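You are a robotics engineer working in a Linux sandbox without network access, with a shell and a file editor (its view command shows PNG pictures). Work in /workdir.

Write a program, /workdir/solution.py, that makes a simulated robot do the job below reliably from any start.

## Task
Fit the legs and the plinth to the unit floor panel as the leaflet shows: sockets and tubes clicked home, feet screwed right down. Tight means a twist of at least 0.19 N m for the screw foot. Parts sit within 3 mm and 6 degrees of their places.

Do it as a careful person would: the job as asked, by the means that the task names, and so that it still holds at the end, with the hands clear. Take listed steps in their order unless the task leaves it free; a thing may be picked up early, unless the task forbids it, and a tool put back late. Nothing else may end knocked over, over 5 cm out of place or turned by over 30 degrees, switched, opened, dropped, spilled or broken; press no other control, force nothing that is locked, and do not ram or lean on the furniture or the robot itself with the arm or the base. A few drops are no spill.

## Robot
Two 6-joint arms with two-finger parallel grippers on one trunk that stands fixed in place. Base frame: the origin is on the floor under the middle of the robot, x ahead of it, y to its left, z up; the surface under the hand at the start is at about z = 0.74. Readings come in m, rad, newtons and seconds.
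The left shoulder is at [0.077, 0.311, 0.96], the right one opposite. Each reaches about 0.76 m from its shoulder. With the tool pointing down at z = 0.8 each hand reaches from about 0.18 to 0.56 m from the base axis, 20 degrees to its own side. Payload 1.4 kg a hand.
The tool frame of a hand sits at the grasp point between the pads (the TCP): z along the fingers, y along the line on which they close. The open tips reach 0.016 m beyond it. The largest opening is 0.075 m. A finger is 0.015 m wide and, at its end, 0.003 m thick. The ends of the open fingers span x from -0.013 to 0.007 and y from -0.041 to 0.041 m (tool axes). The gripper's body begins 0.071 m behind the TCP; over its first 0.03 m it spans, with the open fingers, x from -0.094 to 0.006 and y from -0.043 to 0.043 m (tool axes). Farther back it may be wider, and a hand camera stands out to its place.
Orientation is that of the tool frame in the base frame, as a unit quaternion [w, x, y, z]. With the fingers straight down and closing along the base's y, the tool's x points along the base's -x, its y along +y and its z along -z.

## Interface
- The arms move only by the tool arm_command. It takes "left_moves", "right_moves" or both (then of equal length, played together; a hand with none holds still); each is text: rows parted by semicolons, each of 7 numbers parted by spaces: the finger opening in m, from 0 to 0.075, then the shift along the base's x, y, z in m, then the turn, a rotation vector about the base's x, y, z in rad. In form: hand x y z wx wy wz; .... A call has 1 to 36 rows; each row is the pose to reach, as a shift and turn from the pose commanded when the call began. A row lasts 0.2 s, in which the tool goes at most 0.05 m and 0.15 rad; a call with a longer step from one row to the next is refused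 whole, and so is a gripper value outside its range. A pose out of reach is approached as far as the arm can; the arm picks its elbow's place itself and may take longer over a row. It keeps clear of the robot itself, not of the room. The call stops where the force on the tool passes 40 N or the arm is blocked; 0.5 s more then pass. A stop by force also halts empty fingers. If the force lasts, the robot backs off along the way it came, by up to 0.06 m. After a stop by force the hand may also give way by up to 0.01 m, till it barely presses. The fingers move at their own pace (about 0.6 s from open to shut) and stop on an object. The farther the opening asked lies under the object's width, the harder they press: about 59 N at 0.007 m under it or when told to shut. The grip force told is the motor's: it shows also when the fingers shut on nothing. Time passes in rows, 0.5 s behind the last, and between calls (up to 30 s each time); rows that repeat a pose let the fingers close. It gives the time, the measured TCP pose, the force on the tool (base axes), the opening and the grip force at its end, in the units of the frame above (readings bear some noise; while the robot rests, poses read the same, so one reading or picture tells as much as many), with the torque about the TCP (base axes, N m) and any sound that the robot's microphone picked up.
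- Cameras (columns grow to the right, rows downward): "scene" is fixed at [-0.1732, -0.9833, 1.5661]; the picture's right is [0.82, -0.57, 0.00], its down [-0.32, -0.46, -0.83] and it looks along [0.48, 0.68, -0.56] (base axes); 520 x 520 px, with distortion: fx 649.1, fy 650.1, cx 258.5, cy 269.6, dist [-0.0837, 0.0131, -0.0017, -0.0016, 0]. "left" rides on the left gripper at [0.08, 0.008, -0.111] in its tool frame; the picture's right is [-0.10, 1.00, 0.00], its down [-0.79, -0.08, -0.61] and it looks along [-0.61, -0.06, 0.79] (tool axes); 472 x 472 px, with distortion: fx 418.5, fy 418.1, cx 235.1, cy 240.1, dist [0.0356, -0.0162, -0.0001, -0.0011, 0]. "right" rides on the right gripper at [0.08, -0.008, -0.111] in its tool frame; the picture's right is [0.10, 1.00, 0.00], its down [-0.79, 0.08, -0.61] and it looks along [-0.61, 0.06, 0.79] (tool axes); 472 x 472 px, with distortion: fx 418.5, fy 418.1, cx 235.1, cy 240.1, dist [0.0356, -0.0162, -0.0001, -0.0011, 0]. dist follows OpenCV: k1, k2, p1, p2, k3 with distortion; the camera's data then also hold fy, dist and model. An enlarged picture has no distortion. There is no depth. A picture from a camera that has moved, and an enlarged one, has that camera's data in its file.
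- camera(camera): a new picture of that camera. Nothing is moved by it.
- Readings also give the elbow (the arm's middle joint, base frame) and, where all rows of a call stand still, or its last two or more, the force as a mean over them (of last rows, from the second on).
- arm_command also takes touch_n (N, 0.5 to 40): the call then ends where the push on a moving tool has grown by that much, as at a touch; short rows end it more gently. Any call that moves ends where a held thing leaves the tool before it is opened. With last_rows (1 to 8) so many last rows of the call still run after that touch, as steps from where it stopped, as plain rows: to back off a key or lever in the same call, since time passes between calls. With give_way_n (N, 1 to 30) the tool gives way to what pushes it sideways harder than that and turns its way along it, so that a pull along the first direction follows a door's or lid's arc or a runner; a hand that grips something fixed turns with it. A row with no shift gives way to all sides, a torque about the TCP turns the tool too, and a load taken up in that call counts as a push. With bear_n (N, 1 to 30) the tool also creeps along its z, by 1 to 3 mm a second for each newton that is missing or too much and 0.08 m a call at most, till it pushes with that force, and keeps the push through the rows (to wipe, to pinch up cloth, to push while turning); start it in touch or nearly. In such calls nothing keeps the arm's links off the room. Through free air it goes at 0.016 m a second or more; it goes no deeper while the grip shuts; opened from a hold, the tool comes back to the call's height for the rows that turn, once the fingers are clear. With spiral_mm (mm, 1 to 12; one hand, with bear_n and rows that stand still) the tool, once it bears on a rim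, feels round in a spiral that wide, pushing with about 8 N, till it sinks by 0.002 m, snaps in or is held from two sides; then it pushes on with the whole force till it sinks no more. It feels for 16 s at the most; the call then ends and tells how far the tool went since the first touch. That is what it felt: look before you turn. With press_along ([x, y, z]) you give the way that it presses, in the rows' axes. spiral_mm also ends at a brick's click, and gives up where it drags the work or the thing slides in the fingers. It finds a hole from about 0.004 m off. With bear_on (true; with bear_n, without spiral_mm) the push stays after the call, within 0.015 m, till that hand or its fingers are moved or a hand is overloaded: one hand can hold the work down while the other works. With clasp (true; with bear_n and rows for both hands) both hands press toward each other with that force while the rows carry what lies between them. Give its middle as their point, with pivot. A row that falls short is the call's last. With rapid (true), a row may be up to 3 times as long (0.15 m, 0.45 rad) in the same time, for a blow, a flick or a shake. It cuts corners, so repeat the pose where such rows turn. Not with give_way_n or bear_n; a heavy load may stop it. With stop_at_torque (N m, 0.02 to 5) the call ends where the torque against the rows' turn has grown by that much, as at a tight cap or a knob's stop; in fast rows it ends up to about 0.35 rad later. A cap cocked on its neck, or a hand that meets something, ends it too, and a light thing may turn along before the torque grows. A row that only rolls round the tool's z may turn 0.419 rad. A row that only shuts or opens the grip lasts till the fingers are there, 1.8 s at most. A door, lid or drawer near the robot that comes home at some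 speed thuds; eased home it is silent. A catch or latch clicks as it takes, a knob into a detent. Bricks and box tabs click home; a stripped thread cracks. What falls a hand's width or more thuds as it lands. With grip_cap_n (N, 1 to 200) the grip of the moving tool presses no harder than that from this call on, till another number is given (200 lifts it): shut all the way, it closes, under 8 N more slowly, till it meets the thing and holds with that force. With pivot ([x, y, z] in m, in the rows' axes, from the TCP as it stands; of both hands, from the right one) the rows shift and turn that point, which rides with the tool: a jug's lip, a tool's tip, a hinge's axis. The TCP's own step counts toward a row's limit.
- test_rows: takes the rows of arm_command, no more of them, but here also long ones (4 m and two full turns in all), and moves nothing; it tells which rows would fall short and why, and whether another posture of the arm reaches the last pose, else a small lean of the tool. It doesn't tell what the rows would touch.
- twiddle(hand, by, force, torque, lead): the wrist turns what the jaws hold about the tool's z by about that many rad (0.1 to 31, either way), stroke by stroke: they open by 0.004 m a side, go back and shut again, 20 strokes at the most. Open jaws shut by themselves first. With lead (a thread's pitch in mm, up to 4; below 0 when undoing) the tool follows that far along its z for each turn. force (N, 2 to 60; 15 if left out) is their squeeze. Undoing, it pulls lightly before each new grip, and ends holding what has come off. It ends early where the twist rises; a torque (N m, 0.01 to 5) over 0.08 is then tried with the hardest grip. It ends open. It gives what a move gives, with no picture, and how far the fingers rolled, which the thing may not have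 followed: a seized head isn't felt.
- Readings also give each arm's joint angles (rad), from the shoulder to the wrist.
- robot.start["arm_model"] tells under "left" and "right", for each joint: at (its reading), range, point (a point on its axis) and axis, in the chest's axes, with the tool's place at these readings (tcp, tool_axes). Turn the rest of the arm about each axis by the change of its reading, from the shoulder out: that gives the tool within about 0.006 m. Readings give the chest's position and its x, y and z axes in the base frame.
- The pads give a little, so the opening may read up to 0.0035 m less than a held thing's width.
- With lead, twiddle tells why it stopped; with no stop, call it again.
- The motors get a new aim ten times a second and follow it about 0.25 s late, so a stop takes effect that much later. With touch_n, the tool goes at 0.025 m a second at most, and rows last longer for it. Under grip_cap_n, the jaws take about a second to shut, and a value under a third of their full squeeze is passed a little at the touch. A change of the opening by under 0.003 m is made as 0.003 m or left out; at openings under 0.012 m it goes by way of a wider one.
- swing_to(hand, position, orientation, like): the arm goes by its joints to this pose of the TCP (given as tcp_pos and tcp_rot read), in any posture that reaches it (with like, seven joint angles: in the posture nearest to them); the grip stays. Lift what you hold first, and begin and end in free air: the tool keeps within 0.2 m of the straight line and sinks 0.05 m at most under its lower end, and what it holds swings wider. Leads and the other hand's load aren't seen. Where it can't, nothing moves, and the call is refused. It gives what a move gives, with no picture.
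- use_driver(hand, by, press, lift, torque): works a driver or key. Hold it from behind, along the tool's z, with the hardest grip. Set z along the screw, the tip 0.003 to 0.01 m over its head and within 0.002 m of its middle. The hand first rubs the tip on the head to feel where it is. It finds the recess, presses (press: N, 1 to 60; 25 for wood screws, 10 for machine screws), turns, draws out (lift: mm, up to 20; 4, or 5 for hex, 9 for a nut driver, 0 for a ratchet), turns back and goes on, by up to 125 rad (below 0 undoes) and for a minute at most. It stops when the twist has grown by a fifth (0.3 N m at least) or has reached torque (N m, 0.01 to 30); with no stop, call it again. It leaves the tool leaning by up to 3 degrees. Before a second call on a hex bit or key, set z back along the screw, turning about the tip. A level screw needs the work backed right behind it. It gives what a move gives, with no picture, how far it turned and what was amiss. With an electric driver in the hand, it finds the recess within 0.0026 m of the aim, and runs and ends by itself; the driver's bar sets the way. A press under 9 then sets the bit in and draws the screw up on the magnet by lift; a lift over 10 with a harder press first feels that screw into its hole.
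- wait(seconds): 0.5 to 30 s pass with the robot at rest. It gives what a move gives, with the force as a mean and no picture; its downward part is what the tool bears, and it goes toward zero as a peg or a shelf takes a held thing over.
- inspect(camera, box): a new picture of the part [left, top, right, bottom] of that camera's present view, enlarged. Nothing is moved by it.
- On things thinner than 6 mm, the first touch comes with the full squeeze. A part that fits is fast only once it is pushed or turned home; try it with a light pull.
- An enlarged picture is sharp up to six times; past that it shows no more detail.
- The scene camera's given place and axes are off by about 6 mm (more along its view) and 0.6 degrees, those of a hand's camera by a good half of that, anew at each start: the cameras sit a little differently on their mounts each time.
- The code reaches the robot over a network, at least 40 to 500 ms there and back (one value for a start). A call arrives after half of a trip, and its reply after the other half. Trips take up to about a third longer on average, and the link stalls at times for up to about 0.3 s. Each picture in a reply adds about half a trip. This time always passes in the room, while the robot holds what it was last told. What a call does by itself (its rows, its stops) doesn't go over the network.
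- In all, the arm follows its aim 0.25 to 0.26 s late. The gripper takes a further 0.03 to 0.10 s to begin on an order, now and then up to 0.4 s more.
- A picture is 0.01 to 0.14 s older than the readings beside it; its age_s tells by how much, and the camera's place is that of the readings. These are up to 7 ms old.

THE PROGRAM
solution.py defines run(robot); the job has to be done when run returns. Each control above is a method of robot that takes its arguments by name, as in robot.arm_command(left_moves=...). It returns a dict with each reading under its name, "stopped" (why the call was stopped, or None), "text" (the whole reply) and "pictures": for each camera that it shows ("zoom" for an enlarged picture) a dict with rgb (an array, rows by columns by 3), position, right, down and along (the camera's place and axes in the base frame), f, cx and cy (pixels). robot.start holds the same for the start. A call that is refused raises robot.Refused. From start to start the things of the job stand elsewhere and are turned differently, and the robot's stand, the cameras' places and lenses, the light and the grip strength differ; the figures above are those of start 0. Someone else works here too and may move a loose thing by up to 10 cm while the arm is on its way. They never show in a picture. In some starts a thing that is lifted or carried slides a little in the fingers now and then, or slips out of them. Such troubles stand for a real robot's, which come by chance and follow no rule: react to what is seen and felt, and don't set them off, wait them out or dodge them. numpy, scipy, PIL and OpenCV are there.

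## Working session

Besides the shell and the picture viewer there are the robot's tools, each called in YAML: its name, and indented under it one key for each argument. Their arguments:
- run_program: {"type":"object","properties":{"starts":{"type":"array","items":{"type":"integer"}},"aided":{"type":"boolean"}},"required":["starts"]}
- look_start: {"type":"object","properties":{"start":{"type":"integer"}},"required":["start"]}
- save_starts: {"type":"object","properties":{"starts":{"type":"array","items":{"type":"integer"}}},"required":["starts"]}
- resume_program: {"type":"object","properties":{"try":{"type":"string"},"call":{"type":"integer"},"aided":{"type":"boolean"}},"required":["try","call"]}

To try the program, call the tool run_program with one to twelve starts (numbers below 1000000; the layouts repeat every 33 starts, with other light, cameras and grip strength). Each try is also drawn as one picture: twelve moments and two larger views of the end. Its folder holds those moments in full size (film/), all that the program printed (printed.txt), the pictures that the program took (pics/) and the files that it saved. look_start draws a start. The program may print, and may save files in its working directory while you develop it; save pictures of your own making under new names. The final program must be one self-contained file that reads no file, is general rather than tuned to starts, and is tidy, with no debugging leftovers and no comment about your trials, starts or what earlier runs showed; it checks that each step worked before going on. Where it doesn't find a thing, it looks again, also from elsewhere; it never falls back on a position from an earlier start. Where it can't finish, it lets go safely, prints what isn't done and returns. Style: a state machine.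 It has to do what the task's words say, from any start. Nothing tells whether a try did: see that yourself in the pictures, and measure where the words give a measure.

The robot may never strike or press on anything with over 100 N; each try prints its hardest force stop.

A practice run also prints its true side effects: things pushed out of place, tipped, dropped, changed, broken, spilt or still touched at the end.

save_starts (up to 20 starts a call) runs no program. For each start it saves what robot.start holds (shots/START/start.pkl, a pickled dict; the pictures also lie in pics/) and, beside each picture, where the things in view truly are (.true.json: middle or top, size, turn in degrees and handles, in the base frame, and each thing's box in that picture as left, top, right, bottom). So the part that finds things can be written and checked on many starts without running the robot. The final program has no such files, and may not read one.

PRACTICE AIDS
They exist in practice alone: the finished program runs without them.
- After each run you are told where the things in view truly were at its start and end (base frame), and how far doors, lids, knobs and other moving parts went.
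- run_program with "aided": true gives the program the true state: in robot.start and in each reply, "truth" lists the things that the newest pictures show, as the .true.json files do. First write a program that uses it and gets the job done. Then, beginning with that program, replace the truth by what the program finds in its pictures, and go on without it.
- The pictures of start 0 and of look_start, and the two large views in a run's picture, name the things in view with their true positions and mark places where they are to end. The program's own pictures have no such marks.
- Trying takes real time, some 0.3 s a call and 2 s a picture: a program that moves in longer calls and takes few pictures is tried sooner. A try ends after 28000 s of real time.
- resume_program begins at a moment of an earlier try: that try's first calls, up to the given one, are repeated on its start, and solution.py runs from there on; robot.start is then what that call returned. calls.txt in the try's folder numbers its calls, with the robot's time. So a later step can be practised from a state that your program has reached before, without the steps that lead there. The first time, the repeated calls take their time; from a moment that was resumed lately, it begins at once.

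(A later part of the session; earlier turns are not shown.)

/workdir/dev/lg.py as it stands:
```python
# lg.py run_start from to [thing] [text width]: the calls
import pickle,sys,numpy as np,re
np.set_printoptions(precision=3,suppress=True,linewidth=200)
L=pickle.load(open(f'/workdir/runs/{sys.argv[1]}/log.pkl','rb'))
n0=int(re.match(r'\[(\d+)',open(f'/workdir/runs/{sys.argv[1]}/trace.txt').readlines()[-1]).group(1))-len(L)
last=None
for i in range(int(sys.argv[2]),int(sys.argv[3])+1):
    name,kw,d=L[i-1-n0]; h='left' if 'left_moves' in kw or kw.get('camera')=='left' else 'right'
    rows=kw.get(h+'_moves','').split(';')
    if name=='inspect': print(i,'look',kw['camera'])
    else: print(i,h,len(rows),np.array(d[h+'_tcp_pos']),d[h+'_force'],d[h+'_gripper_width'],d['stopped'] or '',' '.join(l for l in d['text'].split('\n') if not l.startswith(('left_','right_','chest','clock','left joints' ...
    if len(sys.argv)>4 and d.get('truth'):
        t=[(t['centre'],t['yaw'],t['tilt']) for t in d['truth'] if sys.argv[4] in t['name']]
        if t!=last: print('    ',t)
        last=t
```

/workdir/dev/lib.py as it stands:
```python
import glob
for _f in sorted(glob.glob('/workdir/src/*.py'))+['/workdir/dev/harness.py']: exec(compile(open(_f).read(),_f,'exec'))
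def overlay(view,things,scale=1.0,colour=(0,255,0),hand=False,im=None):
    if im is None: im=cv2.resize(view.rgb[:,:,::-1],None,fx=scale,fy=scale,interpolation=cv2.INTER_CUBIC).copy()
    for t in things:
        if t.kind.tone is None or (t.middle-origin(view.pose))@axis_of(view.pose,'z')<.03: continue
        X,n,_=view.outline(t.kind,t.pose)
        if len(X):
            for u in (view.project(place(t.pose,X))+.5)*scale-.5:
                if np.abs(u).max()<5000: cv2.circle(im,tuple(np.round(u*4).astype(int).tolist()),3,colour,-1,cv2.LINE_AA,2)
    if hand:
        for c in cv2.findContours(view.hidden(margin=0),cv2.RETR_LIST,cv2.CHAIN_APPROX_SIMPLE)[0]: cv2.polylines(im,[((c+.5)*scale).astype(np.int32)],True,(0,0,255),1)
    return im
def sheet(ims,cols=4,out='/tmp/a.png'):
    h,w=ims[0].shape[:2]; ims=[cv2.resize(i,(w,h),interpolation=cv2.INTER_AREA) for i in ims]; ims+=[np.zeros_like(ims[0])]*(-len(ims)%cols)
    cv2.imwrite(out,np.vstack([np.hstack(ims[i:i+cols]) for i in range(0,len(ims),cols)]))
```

run_program:
  starts: [4,8,12,19,23,15,31,26,27,3]
  aided: true

```text
start 4: the program ran to its end; ended at 2259 s after 1071 calls; force stops 0; side effects: none; picture: runs/035_start4/film.png
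truly, at the start (base frame, m): unit floor panel middle [0.505, 0.037, 0.749], turned -90.0 degrees; plinth clip middle [0.34, 0.175, 0.748], turned 177.0 degrees; plinth clip middle [0.388, -0.404, 0.748], turned -138.0 degrees; short navy plinth middle [0.664, 0.025, 0.805], turned -90.0 degrees; leg socket middle [0.65, 0.392, 0.758], turned -177.0 degrees; leg tube middle [0.398, 0.244, 0.79], turned -79.0 degrees; screw foot middle [0.779, 0.306, 0.76], turned 58.0 degrees; leg socket middle [0.481, -0.171, 0.768], turned -90.0 degrees; leg tube middle [0.402, -0.206, 0.756], turned 102.0 degrees; screw foot middle [0.688, -0.198, 0.76], turned -15.0 degrees; leg socket middle [0.484, 0.263, 0.768], turned -87.0 degrees; leg tube middle [0.353, 0.339, 0.79], turned -94.0 degrees; screw foot middle [0.414, 0.454, 0.76], turned -121.0 degrees; leg socket middle [0.481, -0.259, 0.768], turned -90.0 degrees; leg tube middle [0.344, -0.317, 0.756], turned -142.0 degrees; screw foot middle [0.502, -0.359, 0.76], turned 116.0 degrees
truly, at the end (base frame, m): unit floor panel middle [0.495, 0.034, 0.749], turned -96.0 degrees; plinth clip middle [0.564, 0.132, 0.79], turned -95.0 degrees; plinth clip middle [0.544, -0.076, 0.79], turned -93.0 degrees; short navy plinth middle [0.664, 0.025, 0.805], turned -90.0 degrees; leg socket middle [0.41, -0.063, 0.764], turned 122.0 degrees; leg tube middle [0.531, -0.075, 0.813], turned -121.0 degrees; screw foot middle [0.844, 0.326, 0.76], turned 168.0 degrees; leg socket middle [0.531, -0.075, 0.764], turned -91.0 degrees; leg tube middle [0.41, -0.063, 0.813], turned -69.0 degrees; screw foot middle [0.431, 0.146, 0.867], turned -37.0 degrees; leg socket middle [0.552, 0.133, 0.764], turned -108.0 degrees; leg tube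 middle [0.552, 0.133, 0.813], turned 121.0 degrees; screw foot middle [0.552, 0.133, 0.867], turned -168.0 degrees; leg socket middle [0.431, 0.146, 0.764], turned -56.0 degrees; leg tube middle [0.431, 0.146, 0.813], turned -153.0 degrees; screw foot middle [0.531, -0.075, 0.867], turned 145.0 degrees
take: the foot is not where it was
take: a part slipped out of the left hand
choose: no foot can be brought to its seat
choose: no foot can be brought to its seat
choose: no foot can be brought to its seat
choose: no foot can be brought to its seat
choose: no foot can be brought to its seat
choose: no foot can be brought to its seat
not done: foot 4, plinth 1

start 8: the program ran to its end; ended at 2037 s after 1052 calls; force stops 0; side effects: none; picture: runs/035_start8/film.png
truly, at the start (base frame, m): unit floor panel middle [0.505, -0.099, 0.749], turned -89.0 degrees; plinth clip middle [0.694, 0.246, 0.748], turned -26.0 degrees; plinth clip middle [0.379, -0.533, 0.748], turned 26.0 degrees; short navy plinth middle [0.663, -0.1, 0.805], turned -90.0 degrees; leg socket middle [0.493, 0.217, 0.768], turned -89.0 degrees; leg tube middle [0.335, 0.124, 0.756], turned -33.0 degrees; screw foot middle [0.737, 0.106, 0.76], turned -58.0 degrees; leg socket middle [0.5, -0.32, 0.768], turned -94.0 degrees; leg tube middle [0.344, -0.186, 0.756], turned -98.0 degrees; screw foot middle [0.504, -0.548, 0.76], turned 28.0 degrees; leg socket middle [0.495, 0.129, 0.768], turned -89.0 degrees; leg tube middle [0.38, 0.225, 0.756], turned 139.0 degrees; screw foot middle [0.582, 0.353, 0.76], turned -72.0 degrees; leg socket middle [0.483, -0.473, 0.759], turned 95.0 degrees; leg tube middle [0.393, -0.445, 0.756], turned 1.0 degrees; screw foot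 middle [0.35, -0.368, 0.76], turned -3.0 degrees
truly, at the end (base frame, m): unit floor panel middle [0.502, -0.103, 0.749], turned -87.0 degrees; plinth clip middle [0.555, 0.0, 0.79], turned -110.0 degrees; plinth clip middle [0.566, -0.211, 0.79], turned -116.0 degrees; short navy plinth middle [0.68, -0.143, 0.783], turned -96.0 degrees; leg socket middle [0.544, 0.004, 0.764], turned -110.0 degrees; leg tube middle [0.422, -0.002, 0.813], turned 43.0 degrees; screw foot middle [0.432, -0.212, 0.867], turned -39.0 degrees; leg socket middle [0.554, -0.206, 0.764], turned -81.0 degrees; leg tube middle [0.544, 0.004, 0.813], turned -149.0 degrees; leg socket middle [0.422, -0.002, 0.764], turned -108.0 degrees; leg tube middle [0.432, -0.212, 0.813], turned 138.0 degrees; screw foot middle [0.544, 0.004, 0.867], turned -99.0 degrees; leg socket middle [0.432, -0.212, 0.764], turned -171.0 degrees; leg tube middle [0.554, -0.206, 0.813], turned 99.0 degrees; screw foot middle [0.554, -0.206, 0.867], turned 25.0 degrees; leg parts holder middle [0.541, -0.367, 0.751], turned -93.0 degrees
take_plinth: the plinth was missed
hang_plinth: the plinth has shifted in the fingers
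hang_plinth: the plinth has shifted in the fingers
hang_plinth: the plinth has shifted in the fingers
hang_plinth: the plinth has shifted in the fingers
hang_plinth: the plinth has shifted in the fingers
choose: no plinth is in sight
not done: plinth 1

start 12: the program ran to its end; ended at 2306 s after 1147 calls; force stops 0; side effects: none; picture: runs/035_start12/film.png
truly, at the start (base frame, m): unit floor panel middle [0.463, -0.045, 0.749], turned -6.0 degrees; plinth clip middle [0.496, -0.476, 0.748], turned 151.0 degrees; short navy plinth middle [0.672, -0.074, 0.805], turned -89.0 degrees; leg socket middle [0.495, 0.256, 0.768], turned -90.0 degrees; leg tube middle [0.366, 0.152, 0.756], turned 124.0 degrees; leg socket middle [0.481, -0.271, 0.768], turned -90.0 degrees; leg tube middle [0.388, -0.239, 0.756], turned -125.0 degrees; screw foot middle [0.569, -0.271, 0.766], turned -90.0 degrees; leg socket middle [0.494, 0.168, 0.768], turned -90.0 degrees; leg tube middle [0.383, 0.228, 0.756], turned 134.0 degrees; screw foot middle [0.738, 0.128, 0.76], turned 101.0 degrees; leg socket middle [0.378, -0.428, 0.758], turned -111.0 degrees; leg tube middle [0.386, -0.332, 0.79], turned -79.0 degrees; screw foot middle [0.681, -0.316, 0.76], turned 20.0 degrees; leg parts holder middle [0.539, 0.211, 0.751], turned -90.0 degrees; leg parts holder middle [0.525, -0.315, 0.751], turned -90.0 degrees
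truly, at the end (base frame, m): unit floor panel middle [0.463, -0.047, 0.749], turned -8.0 degrees; plinth clip middle [0.576, -0.005, 0.79], turned -9.0 degrees; plinth clip middle [0.368, 0.026, 0.79], turned -6.0 degrees; short navy plinth middle [0.493, 0.043, 0.818], turned -9.0 degrees; leg socket middle [0.348, -0.106, 0.764], turned -133.0 degrees; leg tube middle [0.556, -0.137, 0.813], turned 47.0 degrees; screw foot middle [0.366, 0.014, 0.867], turned -55.0 degrees; leg socket middle [0.574, -0.016, 0.764], turned -65.0 degrees; leg tube middle [0.574, -0.016, 0.813], turned -134.0 degrees; screw foot middle [0.348, -0.106, 0.867], turned -59.0 degrees; leg socket middle [0.556, -0.137, 0.764], turned -126.0 degrees; leg tube middle [0.348, -0.106, 0.813], turned 152.0 degrees; screw foot middle [0.556, -0.137, 0.867], turned 67.0 degrees; leg socket middle [0.366, 0.014, 0.764], turned -50.0 degrees; leg tube middle [0.366, 0.014, 0.813], turned -29.0 degrees; screw foot middle [0.574, -0.016, 0.867], turned 53.0 degrees
choose: no foot is in sight
hang_plinth: no free way for the right arm
hang_plinth: no free way for the right arm
hang_plinth: no free way for the right arm
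choose: no plinth is in sight
choose: no plinth is in sight
choose: no plinth is in sight
choose: no plinth is in sight
not done: plinth 1

start 19: the program ran to its end; ended at 2427 s after 1265 calls; force stops 0; side effects: none; picture: runs/035_start19/film.png
truly, at the start (base frame, m): unit floor panel middle [0.545, -0.05, 0.749], turned -90.0 degrees; plinth clip middle [0.558, 0.403, 0.748], turned 74.0 degrees; short navy plinth middle [0.711, -0.035, 0.805], turned -85.0 degrees; leg socket middle [0.54, 0.312, 0.759], turned -170.0 degrees; leg tube middle [0.443, 0.139, 0.79], turned 169.0 degrees; screw foot middle [0.748, 0.226, 0.76], turned 138.0 degrees; leg socket middle [0.54, -0.254, 0.768], turned -91.0 degrees; leg tube middle [0.386, -0.212, 0.756], turned 93.0 degrees; screw foot middle [0.792, -0.301, 0.76], turned -13.0 degrees; leg socket middle [0.531, 0.171, 0.768], turned -90.0 degrees; leg tube middle [0.397, 0.243, 0.756], turned 71.0 degrees; screw foot middle [0.38, -0.034, 0.76], turned -74.0 degrees; leg socket middle [0.54, -0.504, 0.758], turned 61.0 degrees; leg tube middle [0.411, -0.371, 0.756], turned 69.0 degrees; screw foot middle [0.454, -0.255, 0.76], turned 80.0 degrees; leg parts holder middle [0.583, -0.298, 0.751], turned -91.0 degrees
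truly, at the end (base frame, m): unit floor panel middle [0.546, -0.052, 0.749], turned -92.0 degrees; plinth clip middle [0.601, -0.159, 0.79], turned -94.0 degrees; plinth clip middle [0.608, 0.046, 0.79], turned -114.0 degrees; short navy plinth middle [0.739, -0.063, 0.783], turned -75.0 degrees; leg socket middle [0.596, 0.051, 0.764], turned 102.0 degrees; leg tube middle [0.596, 0.051, 0.813], turned 162.0 degrees; screw foot middle [0.474, 0.055, 0.867], turned 109.0 degrees; leg socket middle [0.589, -0.159, 0.764], turned -78.0 degrees; leg tube middle [0.467, -0.155, 0.813], turned -76.0 degrees; screw foot middle [0.467, -0.155, 0.867], turned 74.0 degrees; leg socket middle [0.474, 0.055, 0.764], turned -102.0 degrees; leg tube middle [0.589, -0.159, 0.813], turned 140.0 degrees; screw foot middle [0.596, 0.051, 0.867], turned -44.0 degrees; leg socket middle [0.467, -0.155, 0.764], turned 92.0 degrees; leg tube middle [0.474, 0.055, 0.813], turned -151.0 degrees; screw foot middle [0.589, -0.159, 0.867], turned 90.0 degrees
take: the socket is not where it was
take: no free way for the left arm
take: the foot was missed
hang_plinth: the plinth has shifted in the fingers
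hang_plinth: the plinth has shifted in the fingers
hang_plinth: the plinth has shifted in the fingers
choose: no plinth is in sight
choose: no plinth is in sight
choose: no plinth is in sight
choose: no plinth is in sight
not done: plinth 1

start 23: the program ran to its end; ended at 2170 s after 1032 calls; force stops 0; side effects: none; picture: runs/035_start23/film.png
truly, at the start (base frame, m): unit floor panel middle [0.468, -0.149, 0.749], turned -87.0 degrees; plinth clip middle [0.458, 0.324, 0.748], turned -90.0 degrees; plinth clip middle [0.444, -0.638, 0.748], turned -34.0 degrees; short navy plinth middle [0.65, -0.144, 0.805], turned -88.0 degrees; leg socket middle [0.495, 0.181, 0.768], turned -87.0 degrees; leg tube middle [0.369, 0.049, 0.756], turned -4.0 degrees; screw foot middle [0.702, 0.076, 0.76], turned -90.0 degrees; leg socket middle [0.481, -0.371, 0.768], turned -90.0 degrees; leg tube middle [0.324, -0.377, 0.756], turned -128.0 degrees; screw foot middle [0.632, -0.369, 0.76], turned -84.0 degrees; leg socket middle [0.499, 0.093, 0.768], turned -87.0 degrees; leg tube middle [0.389, 0.155, 0.756], turned -152.0 degrees; screw foot middle [0.56, 0.319, 0.76], turned 144.0 degrees; leg socket middle [0.547, -0.562, 0.758], turned 49.0 degrees; leg tube middle [0.387, -0.452, 0.756], turned -88.0 degrees; screw foot middle [0.731, -0.305, 0.76], turned 79.0 degrees
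truly, at the end (base frame, m): unit floor panel middle [0.467, -0.147, 0.749], turned -88.0 degrees; plinth clip middle [0.53, -0.25, 0.79], turned -88.0 degrees; plinth clip middle [0.523, -0.041, 0.79], turned -89.0 degrees; short navy plinth middle [0.651, -0.143, 0.805], turned -86.0 degrees; leg socket middle [0.388, -0.045, 0.764], turned -114.0 degrees; leg tube middle [0.388, -0.045, 0.813], turned -138.0 degrees; screw foot middle [0.388, -0.045, 0.867], turned -74.0 degrees; leg socket middle [0.51, -0.041, 0.764], turned -53.0 degrees; leg tube middle [0.518, -0.25, 0.813], turned -174.0 degrees; screw foot middle [0.51, -0.041, 0.867], turned -42.0 degrees; leg socket middle [0.396, -0.255, 0.764], turned -120.0 degrees; leg tube middle [0.51, -0.041, 0.813], turned 138.0 degrees; screw foot middle [0.518, -0.25, 0.867], turned 52.0 degrees; leg socket middle [0.518, -0.25, 0.764], turned 80.0 degrees; leg tube middle [0.396, -0.255, 0.813], turned -170.0 degrees; screw foot middle [0.767, -0.25, 0.76], turned 32.0 degrees
choose: no foot is in sight
take: the foot was missed
choose: no foot can be brought to its seat
choose: no foot can be brought to its seat
choose: no foot can be brought to its seat
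choose: no foot can be brought to its seat
choose: no foot can be brought to its seat
not done: foot 4, plinth 1

start 15: the program ran to its end; ended at 2831 s after 1198 calls; force stops 0; side effects: none; picture: runs/035_start15/film.png
truly, at the start (base frame, m): unit floor panel middle [0.495, -0.1, 0.749], turned -90.0 degrees; plinth clip middle [0.47, -0.524, 0.748], turned 94.0 degrees; short navy plinth middle [0.758, -0.09, 0.8], turned -86.0 degrees; leg socket middle [0.502, 0.291, 0.758], turned 89.0 degrees; leg tube middle [0.352, 0.111, 0.756], turned 38.0 degrees; screw foot middle [0.605, 0.321, 0.76], turned -165.0 degrees; leg socket middle [0.48, -0.321, 0.768], turned -90.0 degrees; leg tube middle [0.323, -0.166, 0.756], turned 83.0 degrees; screw foot middle [0.386, -0.442, 0.76], turned -84.0 degrees; leg socket middle [0.427, 0.11, 0.759], turned 4.0 degrees; leg tube middle [0.41, 0.251, 0.756], turned 71.0 degrees; screw foot middle [0.675, 0.151, 0.76], turned 148.0 degrees; leg socket middle [0.48, -0.409, 0.768], turned -90.0 degrees; leg tube middle [0.34, -0.333, 0.756], turned 120.0 degrees; screw foot middle [0.681, -0.418, 0.76], turned 61.0 degrees; leg parts holder middle [0.525, 0.165, 0.751], turned -90.0 degrees
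truly, at the end (base frame, m): unit floor panel middle [0.492, -0.096, 0.749], turned -92.0 degrees; plinth clip middle [0.554, 0.006, 0.79], turned -94.0 degrees; plinth clip middle [0.549, -0.202, 0.79], turned -91.0 degrees; short navy plinth middle [0.729, -0.057, 0.8], turned -75.0 degrees; leg socket middle [0.542, 0.008, 0.764], turned 57.0 degrees; leg tube middle [0.414, -0.199, 0.813], turned 117.0 degrees; screw foot middle [0.542, 0.008, 0.867], turned 161.0 degrees; leg socket middle [0.536, -0.202, 0.764], turned -82.0 degrees; leg tube middle [0.536, -0.202, 0.813], turned -170.0 degrees; screw foot middle [0.536, -0.202, 0.867], turned -44.0 degrees; leg socket middle [0.414, -0.199, 0.764], turned 17.0 degrees; leg tube middle [0.42, 0.011, 0.813], turned 152.0 degrees; screw foot middle [0.42, 0.011, 0.867], turned 121.0 degrees; leg socket middle [0.42, 0.011, 0.764], turned -38.0 degrees; leg tube middle [0.542, 0.008, 0.813], turned -149.0 degrees; screw foot middle [0.414, -0.199, 0.867], turned 85.0 degrees
take_plinth: the plinth has shifted in the fingers
choose: no plinth is in sight
take_plinth: the plinth cannot be brought to its seat
take_plinth: the plinth cannot be brought to its seat
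take_plinth: the plinth cannot be brought to its seat
take_plinth: the plinth cannot be brought to its seat
take_plinth: the plinth cannot be brought to its seat
not done: plinth 1

start 31: the program ran to its end; ended at 3334 s after 1398 calls; force stops 0; side effects: none; picture: runs/035_start31/film.png
truly, at the start (base frame, m): unit floor panel middle [0.549, -0.106, 0.749], turned -90.0 degrees; plinth clip middle [0.389, 0.01, 0.748], turned 164.0 degrees; plinth clip middle [0.408, -0.586, 0.748], turned -81.0 degrees; short navy plinth middle [0.738, -0.044, 0.805], turned -84.0 degrees; leg socket middle [0.555, 0.328, 0.758], turned 135.0 degrees; leg tube middle [0.376, 0.139, 0.756], turned 84.0 degrees; screw foot middle [0.422, 0.331, 0.76], turned 54.0 degrees; leg socket middle [0.524, -0.313, 0.768], turned -97.0 degrees; leg tube middle [0.379, -0.302, 0.756], turned -14.0 degrees; screw foot middle [0.75, -0.411, 0.76], turned -62.0 degrees; leg tube middle [0.395, 0.199, 0.79], turned -76.0 degrees; screw foot middle [0.698, 0.209, 0.76], turned -162.0 degrees; leg socket middle [0.513, -0.4, 0.768], turned -97.0 degrees; leg tube middle [0.389, -0.436, 0.756], turned -82.0 degrees; screw foot middle [0.372, -0.198, 0.76], turned 154.0 degrees; leg parts holder middle [0.562, -0.362, 0.751], turned -97.0 degrees
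truly, at the end (base frame, m): unit floor panel middle [0.547, -0.106, 0.749], turned -92.0 degrees; plinth clip middle [0.603, -0.213, 0.79], turned -94.0 degrees; plinth clip middle [0.609, -0.005, 0.79], turned -98.0 degrees; short navy plinth middle [0.738, -0.044, 0.805], turned -84.0 degrees; leg socket middle [0.476, 0.002, 0.764], turned 97.0 degrees; leg tube middle [0.59, -0.213, 0.813], turned -161.0 degrees; screw foot middle [0.59, -0.213, 0.867], turned -3.0 degrees; leg socket middle [0.597, -0.003, 0.764], turned -71.0 degrees; leg tube middle [0.476, 0.002, 0.813], turned 161.0 degrees; screw foot middle [0.476, 0.002, 0.867], turned -58.0 degrees; leg socket middle [0.468, -0.208, 0.764], turned -33.0 degrees; leg tube middle [0.597, -0.003, 0.813], turned -99.0 degrees; screw foot middle [0.468, -0.208, 0.867], turned -163.0 degrees; leg socket middle [0.59, -0.213, 0.764], turned -80.0 degrees; leg tube middle [0.468, -0.208, 0.813], turned -177.0 degrees; screw foot middle [0.597, -0.003, 0.867], turned 161.0 degrees
insert: the socket did not go in
take_plinth: the plinth cannot be brought to its seat
take_plinth: the plinth cannot be brought to its seat
take_plinth: the plinth cannot be brought to its seat
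take_plinth: the plinth cannot be brought to its seat
take_plinth: the plinth cannot be brought to its seat
take_plinth: the plinth cannot be brought to its seat
take_plinth: the plinth cannot be brought to its seat
not done: plinth 1

start 26: the program ran to its end; ended at 2177 s after 1049 calls; force stops 0; side effects: none; picture: runs/035_start26/film.png
truly, at the start (base frame, m): unit floor panel middle [0.434, 0.057, 0.749], turned -90.0 degrees; plinth clip middle [0.356, 0.528, 0.748], turned -29.0 degrees; plinth clip middle [0.324, -0.435, 0.748], turned -43.0 degrees; short navy plinth middle [0.63, 0.159, 0.805], turned -107.0 degrees; leg socket middle [0.392, 0.357, 0.768], turned -89.0 degrees; leg tube middle [0.277, 0.25, 0.756], turned 175.0 degrees; screw foot middle [0.565, 0.37, 0.76], turned 95.0 degrees; leg socket middle [0.367, -0.204, 0.759], turned 168.0 degrees; leg tube middle [0.302, -0.149, 0.756], turned 50.0 degrees; screw foot middle [0.635, -0.26, 0.76], turned 151.0 degrees; leg socket middle [0.393, 0.269, 0.768], turned -89.0 degrees; leg tube middle [0.311, 0.327, 0.756], turned 74.0 degrees; screw foot middle [0.507, 0.5, 0.76], turned 160.0 degrees; leg socket middle [0.454, -0.4, 0.758], turned 58.0 degrees; leg tube middle [0.319, -0.287, 0.756], turned 175.0 degrees; screw foot middle [0.622, -0.136, 0.76], turned 66.0 degrees
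truly, at the end (base frame, m): unit floor panel middle [0.438, 0.05, 0.749], turned -93.0 degrees; plinth clip middle [0.504, 0.15, 0.79], turned -101.0 degrees; plinth clip middle [0.492, -0.06, 0.79], turned -96.0 degrees; short navy plinth middle [0.63, 0.159, 0.805], turned -107.0 degrees; leg socket middle [0.369, 0.159, 0.764], turned -130.0 degrees; leg tube middle [0.369, 0.159, 0.813], turned 151.0 degrees; screw foot middle [0.369, 0.159, 0.867], turned 56.0 degrees; leg socket middle [0.358, -0.051, 0.764], turned -152.0 degrees; leg tube middle [0.358, -0.051, 0.813], turned 147.0 degrees; screw foot middle [0.48, -0.058, 0.867], turned -178.0 degrees; leg socket middle [0.491, 0.152, 0.764], turned -98.0 degrees; leg tube middle [0.48, -0.058, 0.813], turned 101.0 degrees; screw foot middle [0.491, 0.152, 0.867], turned 122.0 degrees; leg socket middle [0.48, -0.058, 0.764], turned 107.0 degrees; leg tube middle [0.491, 0.152, 0.813], turned -123.0 degrees; screw foot middle [0.358, -0.051, 0.867], turned 83.0 degrees
choose: no plinth is in sight
survey: no free way for the left arm
choose: no plinth is in sight
choose: no plinth is in sight
choose: no plinth is in sight
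choose: no plinth is in sight
choose: no plinth is in sight
not done: plinth 1

start 27: the program ran to its end; ended at 2248 s after 1014 calls; force stops 0; side effects: none; picture: runs/035_start27/film.png
truly, at the start (base frame, m): unit floor panel middle [0.455, 0.058, 0.749], turned -2.0 degrees; plinth clip middle [0.37, 0.442, 0.748], turned -126.0 degrees; plinth clip middle [0.377, -0.392, 0.748], turned -59.0 degrees; short navy plinth middle [0.66, 0.064, 0.805], turned -90.0 degrees; leg socket middle [0.482, 0.448, 0.758], turned 95.0 degrees; leg tube middle [0.361, 0.263, 0.756], turned 1.0 degrees; screw foot middle [0.726, 0.294, 0.76], turned 51.0 degrees; leg socket middle [0.51, -0.147, 0.768], turned -99.0 degrees; leg tube middle [0.354, -0.161, 0.756], turned 79.0 degrees; screw foot middle [0.609, -0.356, 0.76], turned 89.0 degrees; leg socket middle [0.474, 0.244, 0.768], turned -85.0 degrees; leg tube middle [0.377, 0.346, 0.79], turned -57.0 degrees; screw foot middle [0.696, 0.431, 0.76], turned -175.0 degrees; leg tube middle [0.402, -0.245, 0.756], turned 98.0 degrees; screw foot middle [0.516, -0.383, 0.76], turned -178.0 degrees; leg parts holder middle [0.514, 0.291, 0.751], turned -85.0 degrees
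truly, at the end (base frame, m): unit floor panel middle [0.454, 0.061, 0.749], turned -4.0 degrees; plinth clip middle [0.562, 0.113, 0.79], turned -3.0 degrees; short navy plinth middle [0.66, 0.064, 0.805], turned -90.0 degrees; leg socket middle [0.562, 0.1, 0.764], turned 51.0 degrees; leg tube middle [0.344, -0.007, 0.813], turned -138.0 degrees; screw foot middle [0.564, -0.09, 0.76], turned -12.0 degrees; leg socket middle [0.554, -0.021, 0.764], turned -92.0 degrees; leg tube middle [0.554, -0.021, 0.813], turned 146.0 degrees; screw foot middle [0.562, 0.1, 0.867], turned 110.0 degrees; leg socket middle [0.353, 0.115, 0.764], turned -107.0 degrees; leg tube middle [0.353, 0.115, 0.813], turned -101.0 degrees; leg tube middle [0.562, 0.1, 0.813], turned -135.0 degrees; screw foot middle [0.353, 0.115, 0.867], turned -106.0 degrees; leg parts holder middle [0.514, 0.291, 0.751], turned -85.0 degrees
insert: no free way for the right arm
take: the foot is not where it was
screw: the foot is not in its tube
take: the foot is not where it was
take: the foot is not where it was
take: the foot is not where it was
take: the foot is not where it was
take: the foot is not where it was
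take: the foot is not where it was
not done: foot 4, plinth 1

start 3: the program ran to its end; ended at 2807 s after 1328 calls; force stops 0; side effects: none; picture: runs/035_start3/film.png
truly, at the start (base frame, m): unit floor panel middle [0.424, -0.099, 0.749], turned -93.0 degrees; plinth clip middle [0.325, 0.371, 0.748], turned -79.0 degrees; plinth clip middle [0.357, -0.484, 0.748], turned 1.0 degrees; short navy plinth middle [0.652, -0.041, 0.805], turned -69.0 degrees; leg socket middle [0.431, 0.209, 0.768], turned -90.0 degrees; leg tube middle [0.319, 0.116, 0.756], turned 125.0 degrees; screw foot middle [0.55, 0.286, 0.76], turned -179.0 degrees; leg socket middle [0.431, -0.321, 0.768], turned -90.0 degrees; leg tube middle [0.308, -0.317, 0.756], turned 141.0 degrees; screw foot middle [0.615, -0.498, 0.76], turned 36.0 degrees; leg socket middle [0.431, 0.121, 0.768], turned -90.0 degrees; leg tube middle [0.318, 0.227, 0.756], turned 140.0 degrees; screw foot middle [0.413, 0.325, 0.76], turned 82.0 degrees; leg tube middle [0.324, -0.371, 0.756], turned 147.0 degrees; screw foot middle [0.673, -0.356, 0.76], turned -62.0 degrees; leg parts holder middle [0.475, 0.165, 0.751], turned -90.0 degrees
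truly, at the end (base frame, m): unit floor panel middle [0.427, -0.102, 0.749], turned -96.0 degrees; plinth clip middle [0.496, -0.003, 0.79], turned -95.0 degrees; plinth clip middle [0.476, -0.212, 0.79], turned -97.0 degrees; short navy plinth middle [0.652, -0.041, 0.805], turned -69.0 degrees; leg socket middle [0.484, -0.002, 0.764], turned -108.0 degrees; leg tube middle [0.463, -0.211, 0.813], turned -111.0 degrees; screw foot middle [0.363, 0.01, 0.867], turned 105.0 degrees; leg socket middle [0.463, -0.211, 0.764], turned -79.0 degrees; leg tube middle [0.363, 0.01, 0.813], turned -151.0 degrees; screw foot middle [0.463, -0.211, 0.867], turned 68.0 degrees; leg socket middle [0.363, 0.01, 0.764], turned -116.0 degrees; leg tube middle [0.484, -0.002, 0.813], turned 134.0 degrees; screw foot middle [0.484, -0.002, 0.867], turned 38.0 degrees; leg socket middle [0.342, -0.199, 0.764], turned 124.0 degrees; leg tube middle [0.342, -0.199, 0.813], turned 129.0 degrees; screw foot middle [0.342, -0.199, 0.867], turned -25.0 degrees
take: something is in the left hand's way
take: something is in the left hand's way
take: no free way for the right arm
take_plinth: the plinth cannot be brought to its seat
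take_plinth: the plinth cannot be brought to its seat
take_plinth: the plinth cannot be brought to its seat
take_plinth: the plinth cannot be brought to its seat
take_plinth: the plinth cannot be brought to its seat
take_plinth: the plinth cannot be brought to its seat
take_plinth: the plinth cannot be brought to its seat
not done: plinth 1
```

```bash
cd /workdir; for s in 8 19; do echo == $s; awk '/leg 0/{f=1} f' runs/035_start$s/trace.txt | sed 's/\.\([0-9][0-9]\)00/.\1/g; s/array//g' | cut -c1-210 | head -32; done
```

```text
== 8
[815 1599s]   leg 0 [-4.4  5.1  0. ] 66 0.65 clip -0.50 29 [29, 30, 28, 13, 14, 12, 11]
[817 1603s]   leg 1 [-3.2  0.3  0. ] 85 0.83 clip -2.40 31 [31, 31, 11, 8, 10, 10, 7]
[820 1614s]   relocate plinth [ -1.   1.   1. -18.  -8.  -7.] 113 0.76
[820 1614s] CARRY ['right h0.116 t68 m25', 'left h0.113 t76 m15'] True 3.40
[823 1624s]   relocate plinth [-1.  3. -3. -5. 21. -1.] 52 0.46
[825 1630s]   relocate plinth [  4.   8.   0.  28.  27. -37.] 28 0.39
[831 1640s]   shut [(0.0229, 0.0253, ([-2.,  3., -5.,  7.,  9.,  7.])), (0.0, 0.0215, ([  2.,  -3.,   7., -13., -46., -11.]))]
[835 1648s] SETBACK take_plinth the plinth was missed
[842 1666s]   find_panel 2 [-3.   0.6  0.   0.   0.   0.6] 0.86
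[880 1728s]   former [('plinth', np.float64(0.27))]
[880 1728s] survey 18 0 missing [('plinth', 1)]
[883 1740s]   leg 0 [-1.3  4.2  0. ] 80 0.79 clip -0.80 23 [23, 21, 22, 7, 7, 6, 7]
[885 1744s]   leg 1 [0.8 0.9 0. ] 76 0.90 clip -3.00 26 [26, 28, 27, 2, 1, 3, 4]
[888 1755s]   relocate plinth [ -3.   5.  -1.   6.  -1. -55.] 121 0.83
[888 1755s] CARRY ['right h0.116 t68 m20', 'left h0.112 t80 m15'] True 3.30
[891 1766s]   relocate plinth [  0.   4.  -2. -10.  25. -10.] 46 0.43
[893 1771s]   relocate plinth [ -0. -11.  -2.  -3.  24. -10.] 41 0.85
[900 1782s]   shut [(0.0226, 0.0234, ([  1.,   1.,   2.,  -2., -15.,  15.])), (0.0203, 0.0215, ([-0., -0., -6.,  4.,  6.,  2.]))]
[903 1786s]   board 0 [ -5.  -4.  -0. -31.  46. -13.] 49 0.34
[904 1786s]   board 1 [ -6.  -6.   1.  22.  39. -21.] 65 0.39
[905 1789s]   carried [(0.0223, ([10.7, -5. , -3.8])), (0.0197, ([10.6,  0.6, -3.9]))] [  0.2  -0.1  -0.1  -9.7 -12.3   7. ]
[907 1790s]   board 0 [-2.  0. -0.  0.  0.  1.] 25 0.15
[907 1790s] SETBACK hang_plinth the plinth has shifted in the fingers
[909 1792s]   board 0 [-2. -0.  0. -1.  2.  0.] 33 0.20
[909 1792s] SETBACK hang_plinth the plinth has shifted in the fingers
[921 1818s]   find_panel 2 [-18.8  -1.4   0.    0.    0.  -14.1] 0.54
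[962 1885s]   former [('plinth', np.float64(0.31))]
[962 1885s] survey 20 0 missing [('plinth', 0)]
[964 1889s]   leg 0 [15.8  2.5  0. ] 63 0.85 clip 2.80 8 [8, 4, 6, 5, 3, 1, 2]
[966 1894s]   leg 1 [19.8  4.   0. ] 66 0.87 clip -1.80 9 [9, 3, 6, 5, 1, 3, 3]
[968 1899s]   relocate plinth [-2. -1.  0. -3. -5. -3.] 106 0.77
[968 1899s] CARRY ['right h0.070 t56 m20', 'left h0.069 t60 m10'] True 2.80
== 19
[1041 2010s]   leg 0 [4.6 0.8 0. ] 97 0.76 clip -0.80 21 [21, 22, 24, 4, 5, 4, 5]
[1043 2015s]   leg 1 [-1.7 -2.5  0. ] 81 0.75 clip -4.40 37 [37, 34, 11, 10, 10, 11, 11]
[1046 2025s]   relocate plinth [-0.  2. -1.  7.  2.  7.] 158 0.85
[1046 2025s] CARRY ['right h0.113 t76 m35', 'left h0.113 t76 m20'] True 4.80
[1049 2035s]   relocate plinth [  2.   5.  -3. -11.  23.  -5.] 56 0.72
[1051 2040s]   relocate plinth [-3. -0. -0. -2. 16. -6.] 52 0.57
[1054 2047s]   shut [(0.0299, 0.0294, ([ 1.,  1., -1., -2., 14., -3.])), (0.0218, 0.0234, ([  2.,  -0.,   3.,  -5., -14.,  -4.]))]
[1057 2050s]   board 0 [ -5.  -5.  -2. -10.  45.  -9.] 69 0.45
[1058 2050s]   board 1 [ -5.   1.  -4.  -5.  67. -11.] 80 0.55
[1059 2054s]   ! arm_command stopped in row 9 (right hand): the held thing left the tool; the commanded pose is now the measured one | stopped in row 9 (right hand): the held thing left the tool; the commanded 
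[1059 2054s]   carried [(0.028, ([ 1.6, -0.3, -0.4])), (0.0158, ([ 0.1,  1.3, -0.8]))] [  0.9 -13.   10.1 -47.5 -22.5  64.5]
[1061 2056s]   board 0 [10.  2. -0.  0.  9. 33.] 21 0.14
[1061 2056s] SETBACK hang_plinth the plinth has shifted in the fingers
[1063 2057s]   board 0 [12.  2.  1. -3. 11. 46.] 18 0.12
[1063 2057s] SETBACK hang_plinth the plinth has shifted in the fingers
[1065 2058s]   board 0 [ 5.  1.  1. -4.  3. 78.] 39 0.28
[1065 2058s]   leg 0 [ 4.2  0.5 -0.2] 50 0.82 clip 0.40 0 [0, 0, 0, 0, 0, 0, 0]
[1066 2058s]   board 1 [ 1. -1.  0.  1.  2. -1.] 5 0.04
[1066 2058s] SETBACK hang_plinth the plinth has shifted in the fingers
[1078 2087s]   find_panel 2 [ -0.7   0.6   0.    0.    0.  -22.3] 0.82
[1120 2155s]   former [('plinth', np.float64(0.0))]
[1120 2155s] survey 20 1 missing []
[1120 2155s] SETBACK choose no plinth is in sight
[1128 2176s]   find_panel 3 [ 2.8 -1.6  0.   0.   0.  -1.8] 0.87
[1170 2248s]   former []
[1170 2248s] survey 20 1 missing []
[1170 2248s] SETBACK choose no plinth is in sight
[1176 2262s]   find_panel 2 [0.7 0.1 0.  0.  0.  4.1] 0.92
[1218 2341s]   former []
[1218 2341s] survey 20 1 missing []
[1218 2341s] SETBACK choose no plinth is in sight
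[1223 2353s]   find_panel 2 [-0.7  0.3  0.   0.   0.  -0.8] 0.90
```

```bash
cd /workdir; cat dev/see.py; ls runs/035_start8/v_08[2-9]* runs/035_start8/v_090* | xargs -n1 basename | tr '\n' ' '; R=runs/035_start8; python3 dev/see.py 3 0 $R/v_0820_rel* $R/v_0823* $R/v_0825* $R/v_0903* $R/v_0904* $R/v_0907*
```

```text
# see.py cols size files... : crops of kept views around the first thing
exec(open('/workdir/dev/lib.py').read())
cols=int(sys.argv[1]); size=float(sys.argv[2]); ims=[]
for f in sys.argv[3:]:
    v,things=undump(f); im=overlay(v,things,2,hand=True)
    if size:
        p=things[0].middle; c=v.project(p[None])[0]; h=size/2*v.focal/norm(p-origin(v.pose)); im=cv2.warpAffine(im,np.float32([[100/h,0,200-200*c[0]/h],[0,100/h,200-200*c[1]/h]]),(400,400))
    else: im=cv2.resize(im,(472,472),interpolation=cv2.INTER_AREA)
    cv2.putText(im,f.split('runs/')[-1][:-4],(2,14),0,.45,(0,0,255)); ims.append(im)
sheet(ims,cols)
v_0820_relocate.pkl v_0823_relocate.pkl v_0825_relocate.pkl v_0842_wide0.pkl v_0842_wide1.pkl v_0883_leg0.pkl v_0885_leg1.pkl v_0888_relocate.pkl v_0891_relocate.pkl v_0893_relocate.pkl v_0903_board0.pkl v_0904_board1.pkl v_0907_board0.pkl v_0909_board0.pkl 
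```

View /tmp/a.png

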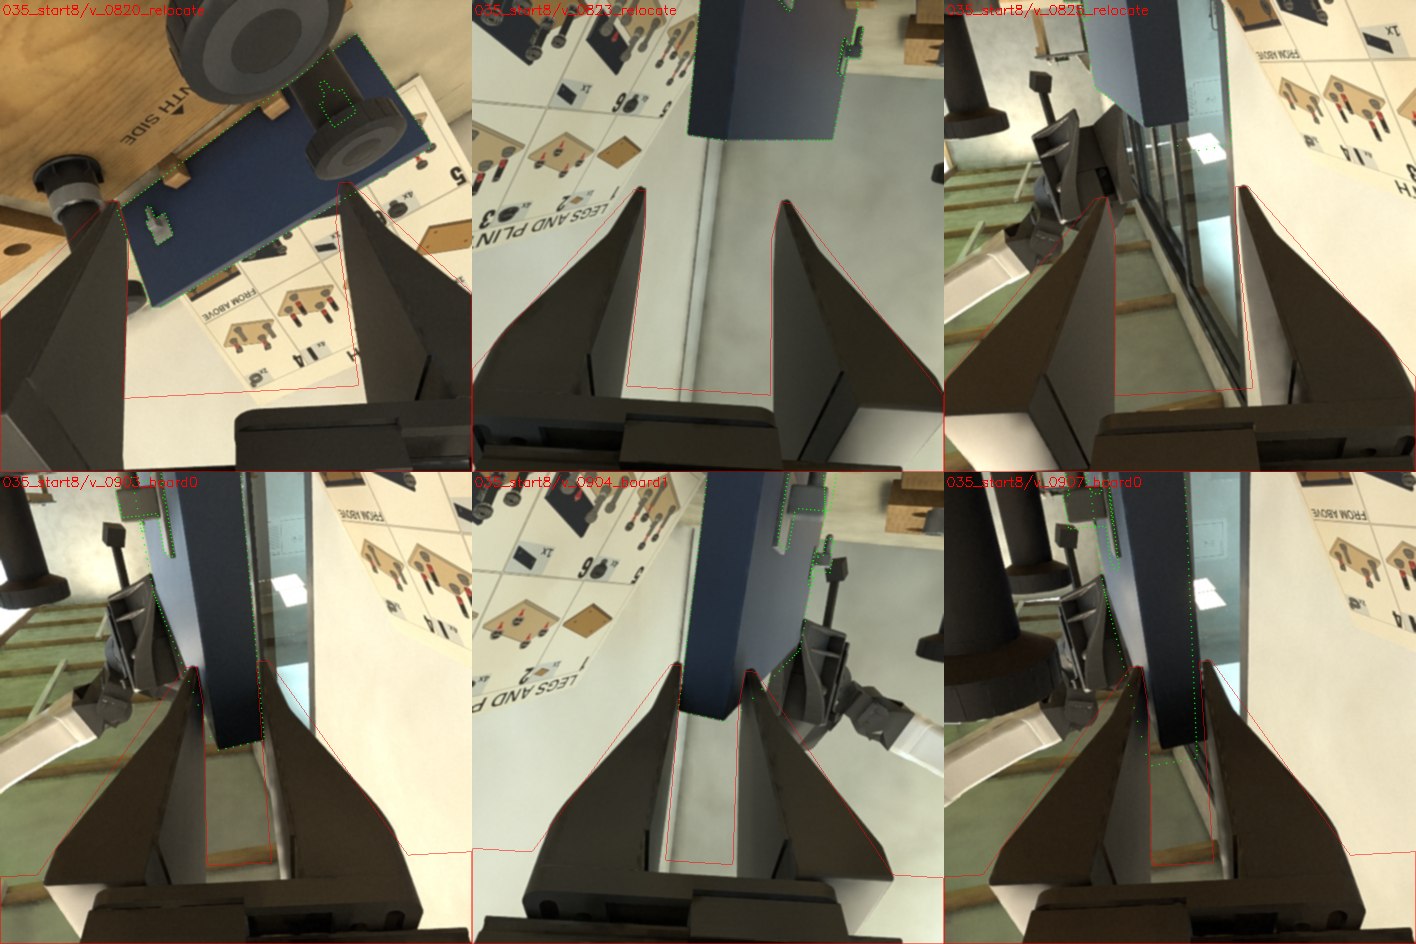

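```bash
cd /workdir; python3 dev/lg.py 035_start19 1046 1062 plinth 200 | grep -v "^     \[\]" | cut -c1-330 | sed 's/clip//' ; R=runs/035_start19; python3 dev/see.py 3 0 $R/v_1049* $R/v_1051* $R/v_1057* $R/v_1058* $R/v_1061* $R/v_1066*
```

```text
1046 look left
     [([0.602, -0.159, 0.79], -94.0, 0), ([0.609, 0.051, 0.79], -89.0, 0), ([0.711, -0.035, 0.805], -85.0, 0)]
1047 left 17 [0.248 0.389 1.018] [4.6, 0.5, 2.1] 0.075  
1048 right 22 [ 0.719 -0.193  0.887] [-10.6, 0.4, 1.4] 0.0509  
1049 look right
     [([0.602, -0.159, 0.79], -94.0, 0), ([0.711, -0.035, 0.805], -85.0, 0), ([0.725, -0.034, 0.754], -85.0, 0)]
1050 left 22 [0.692 0.135 0.889] [-8.5, 0.7, 1.7] 0.045  
     [([0.602, -0.159, 0.79], -94.0, 0), ([0.711, -0.035, 0.805], -85.0, 0)]
1051 look left
1052 right 9 [ 0.729 -0.172  0.854] [-12.7, -0.4, 1.7] 0.0509  
     [([0.602, -0.159, 0.79], -94.0, 0), ([0.711, -0.035, 0.805], -85.0, 0), ([0.725, -0.034, 0.754], -85.0, 0)]
1053 left 8 [0.704 0.111 0.859] [-12.5, 2.0, 2.3] 0.045  
1054 left 1 [0.706 0.111 0.862] [-8.8, 3.6, 1.3] 0.0218  
     [([0.602, -0.159, 0.79], -94.0, 0), ([0.712, -0.035, 0.805], -85.0, 1), ([0.725, -0.034, 0.754], -85.0, 0)]
1055 left 3 [0.705 0.109 0.863] [-7.9, 5.8, 1.2] 0.0216  
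1056 left 8 [0.704 0.11  0.888] [2.5, 4.9, -5.3] 0.021  
     [([0.602, -0.159, 0.79], -94.0, 0), ([0.713, -0.037, 0.832], -84.0, 2), ([0.725, -0.034, 0.754], -85.0, 0)]
1057 look left
1058 look right
     [([0.602, -0.159, 0.79], -94.0, 0), ([0.712, -0.037, 0.831], -84.0, 2), ([0.725, -0.034, 0.754], -85.0, 0)]
1059 left 11 [0.649 0.07  0.915] [0.1, 1.3, -0.8] 0.0158 stopped in row 9 (right hand): the held thing left the tool; the commanded pose is now the measured one stopped in row 9 (right hand): the held thing left the tool; the commanded pose is now the measured one
     [([0.602, -0.159, 0.79], -94.0, 0), ([0.672, -0.065, 0.827], -76.0, 11), ([0.726, -0.034, 0.754], -84.0, 0)]
1060 left 6 [0.65  0.074 0.905] [-12.2, 0.8, -0.3] 0.0157  
     [([0.602, -0.159, 0.79], -94.0, 0), ([0.677, -0.065, 0.822], -75.0, 9), ([0.729, -0.033, 0.754], -82.0, 0)]
1061 look left
1062 left 3 [0.652 0.074 0.905] [-13.4, -0.1, -1.5] 0.0157  
     [([0.602, -0.159, 0.79], -94.0, 0), ([0.677, -0.065, 0.823], -75.0, 9), ([0.729, -0.033, 0.754], -82.0, 0)]
```

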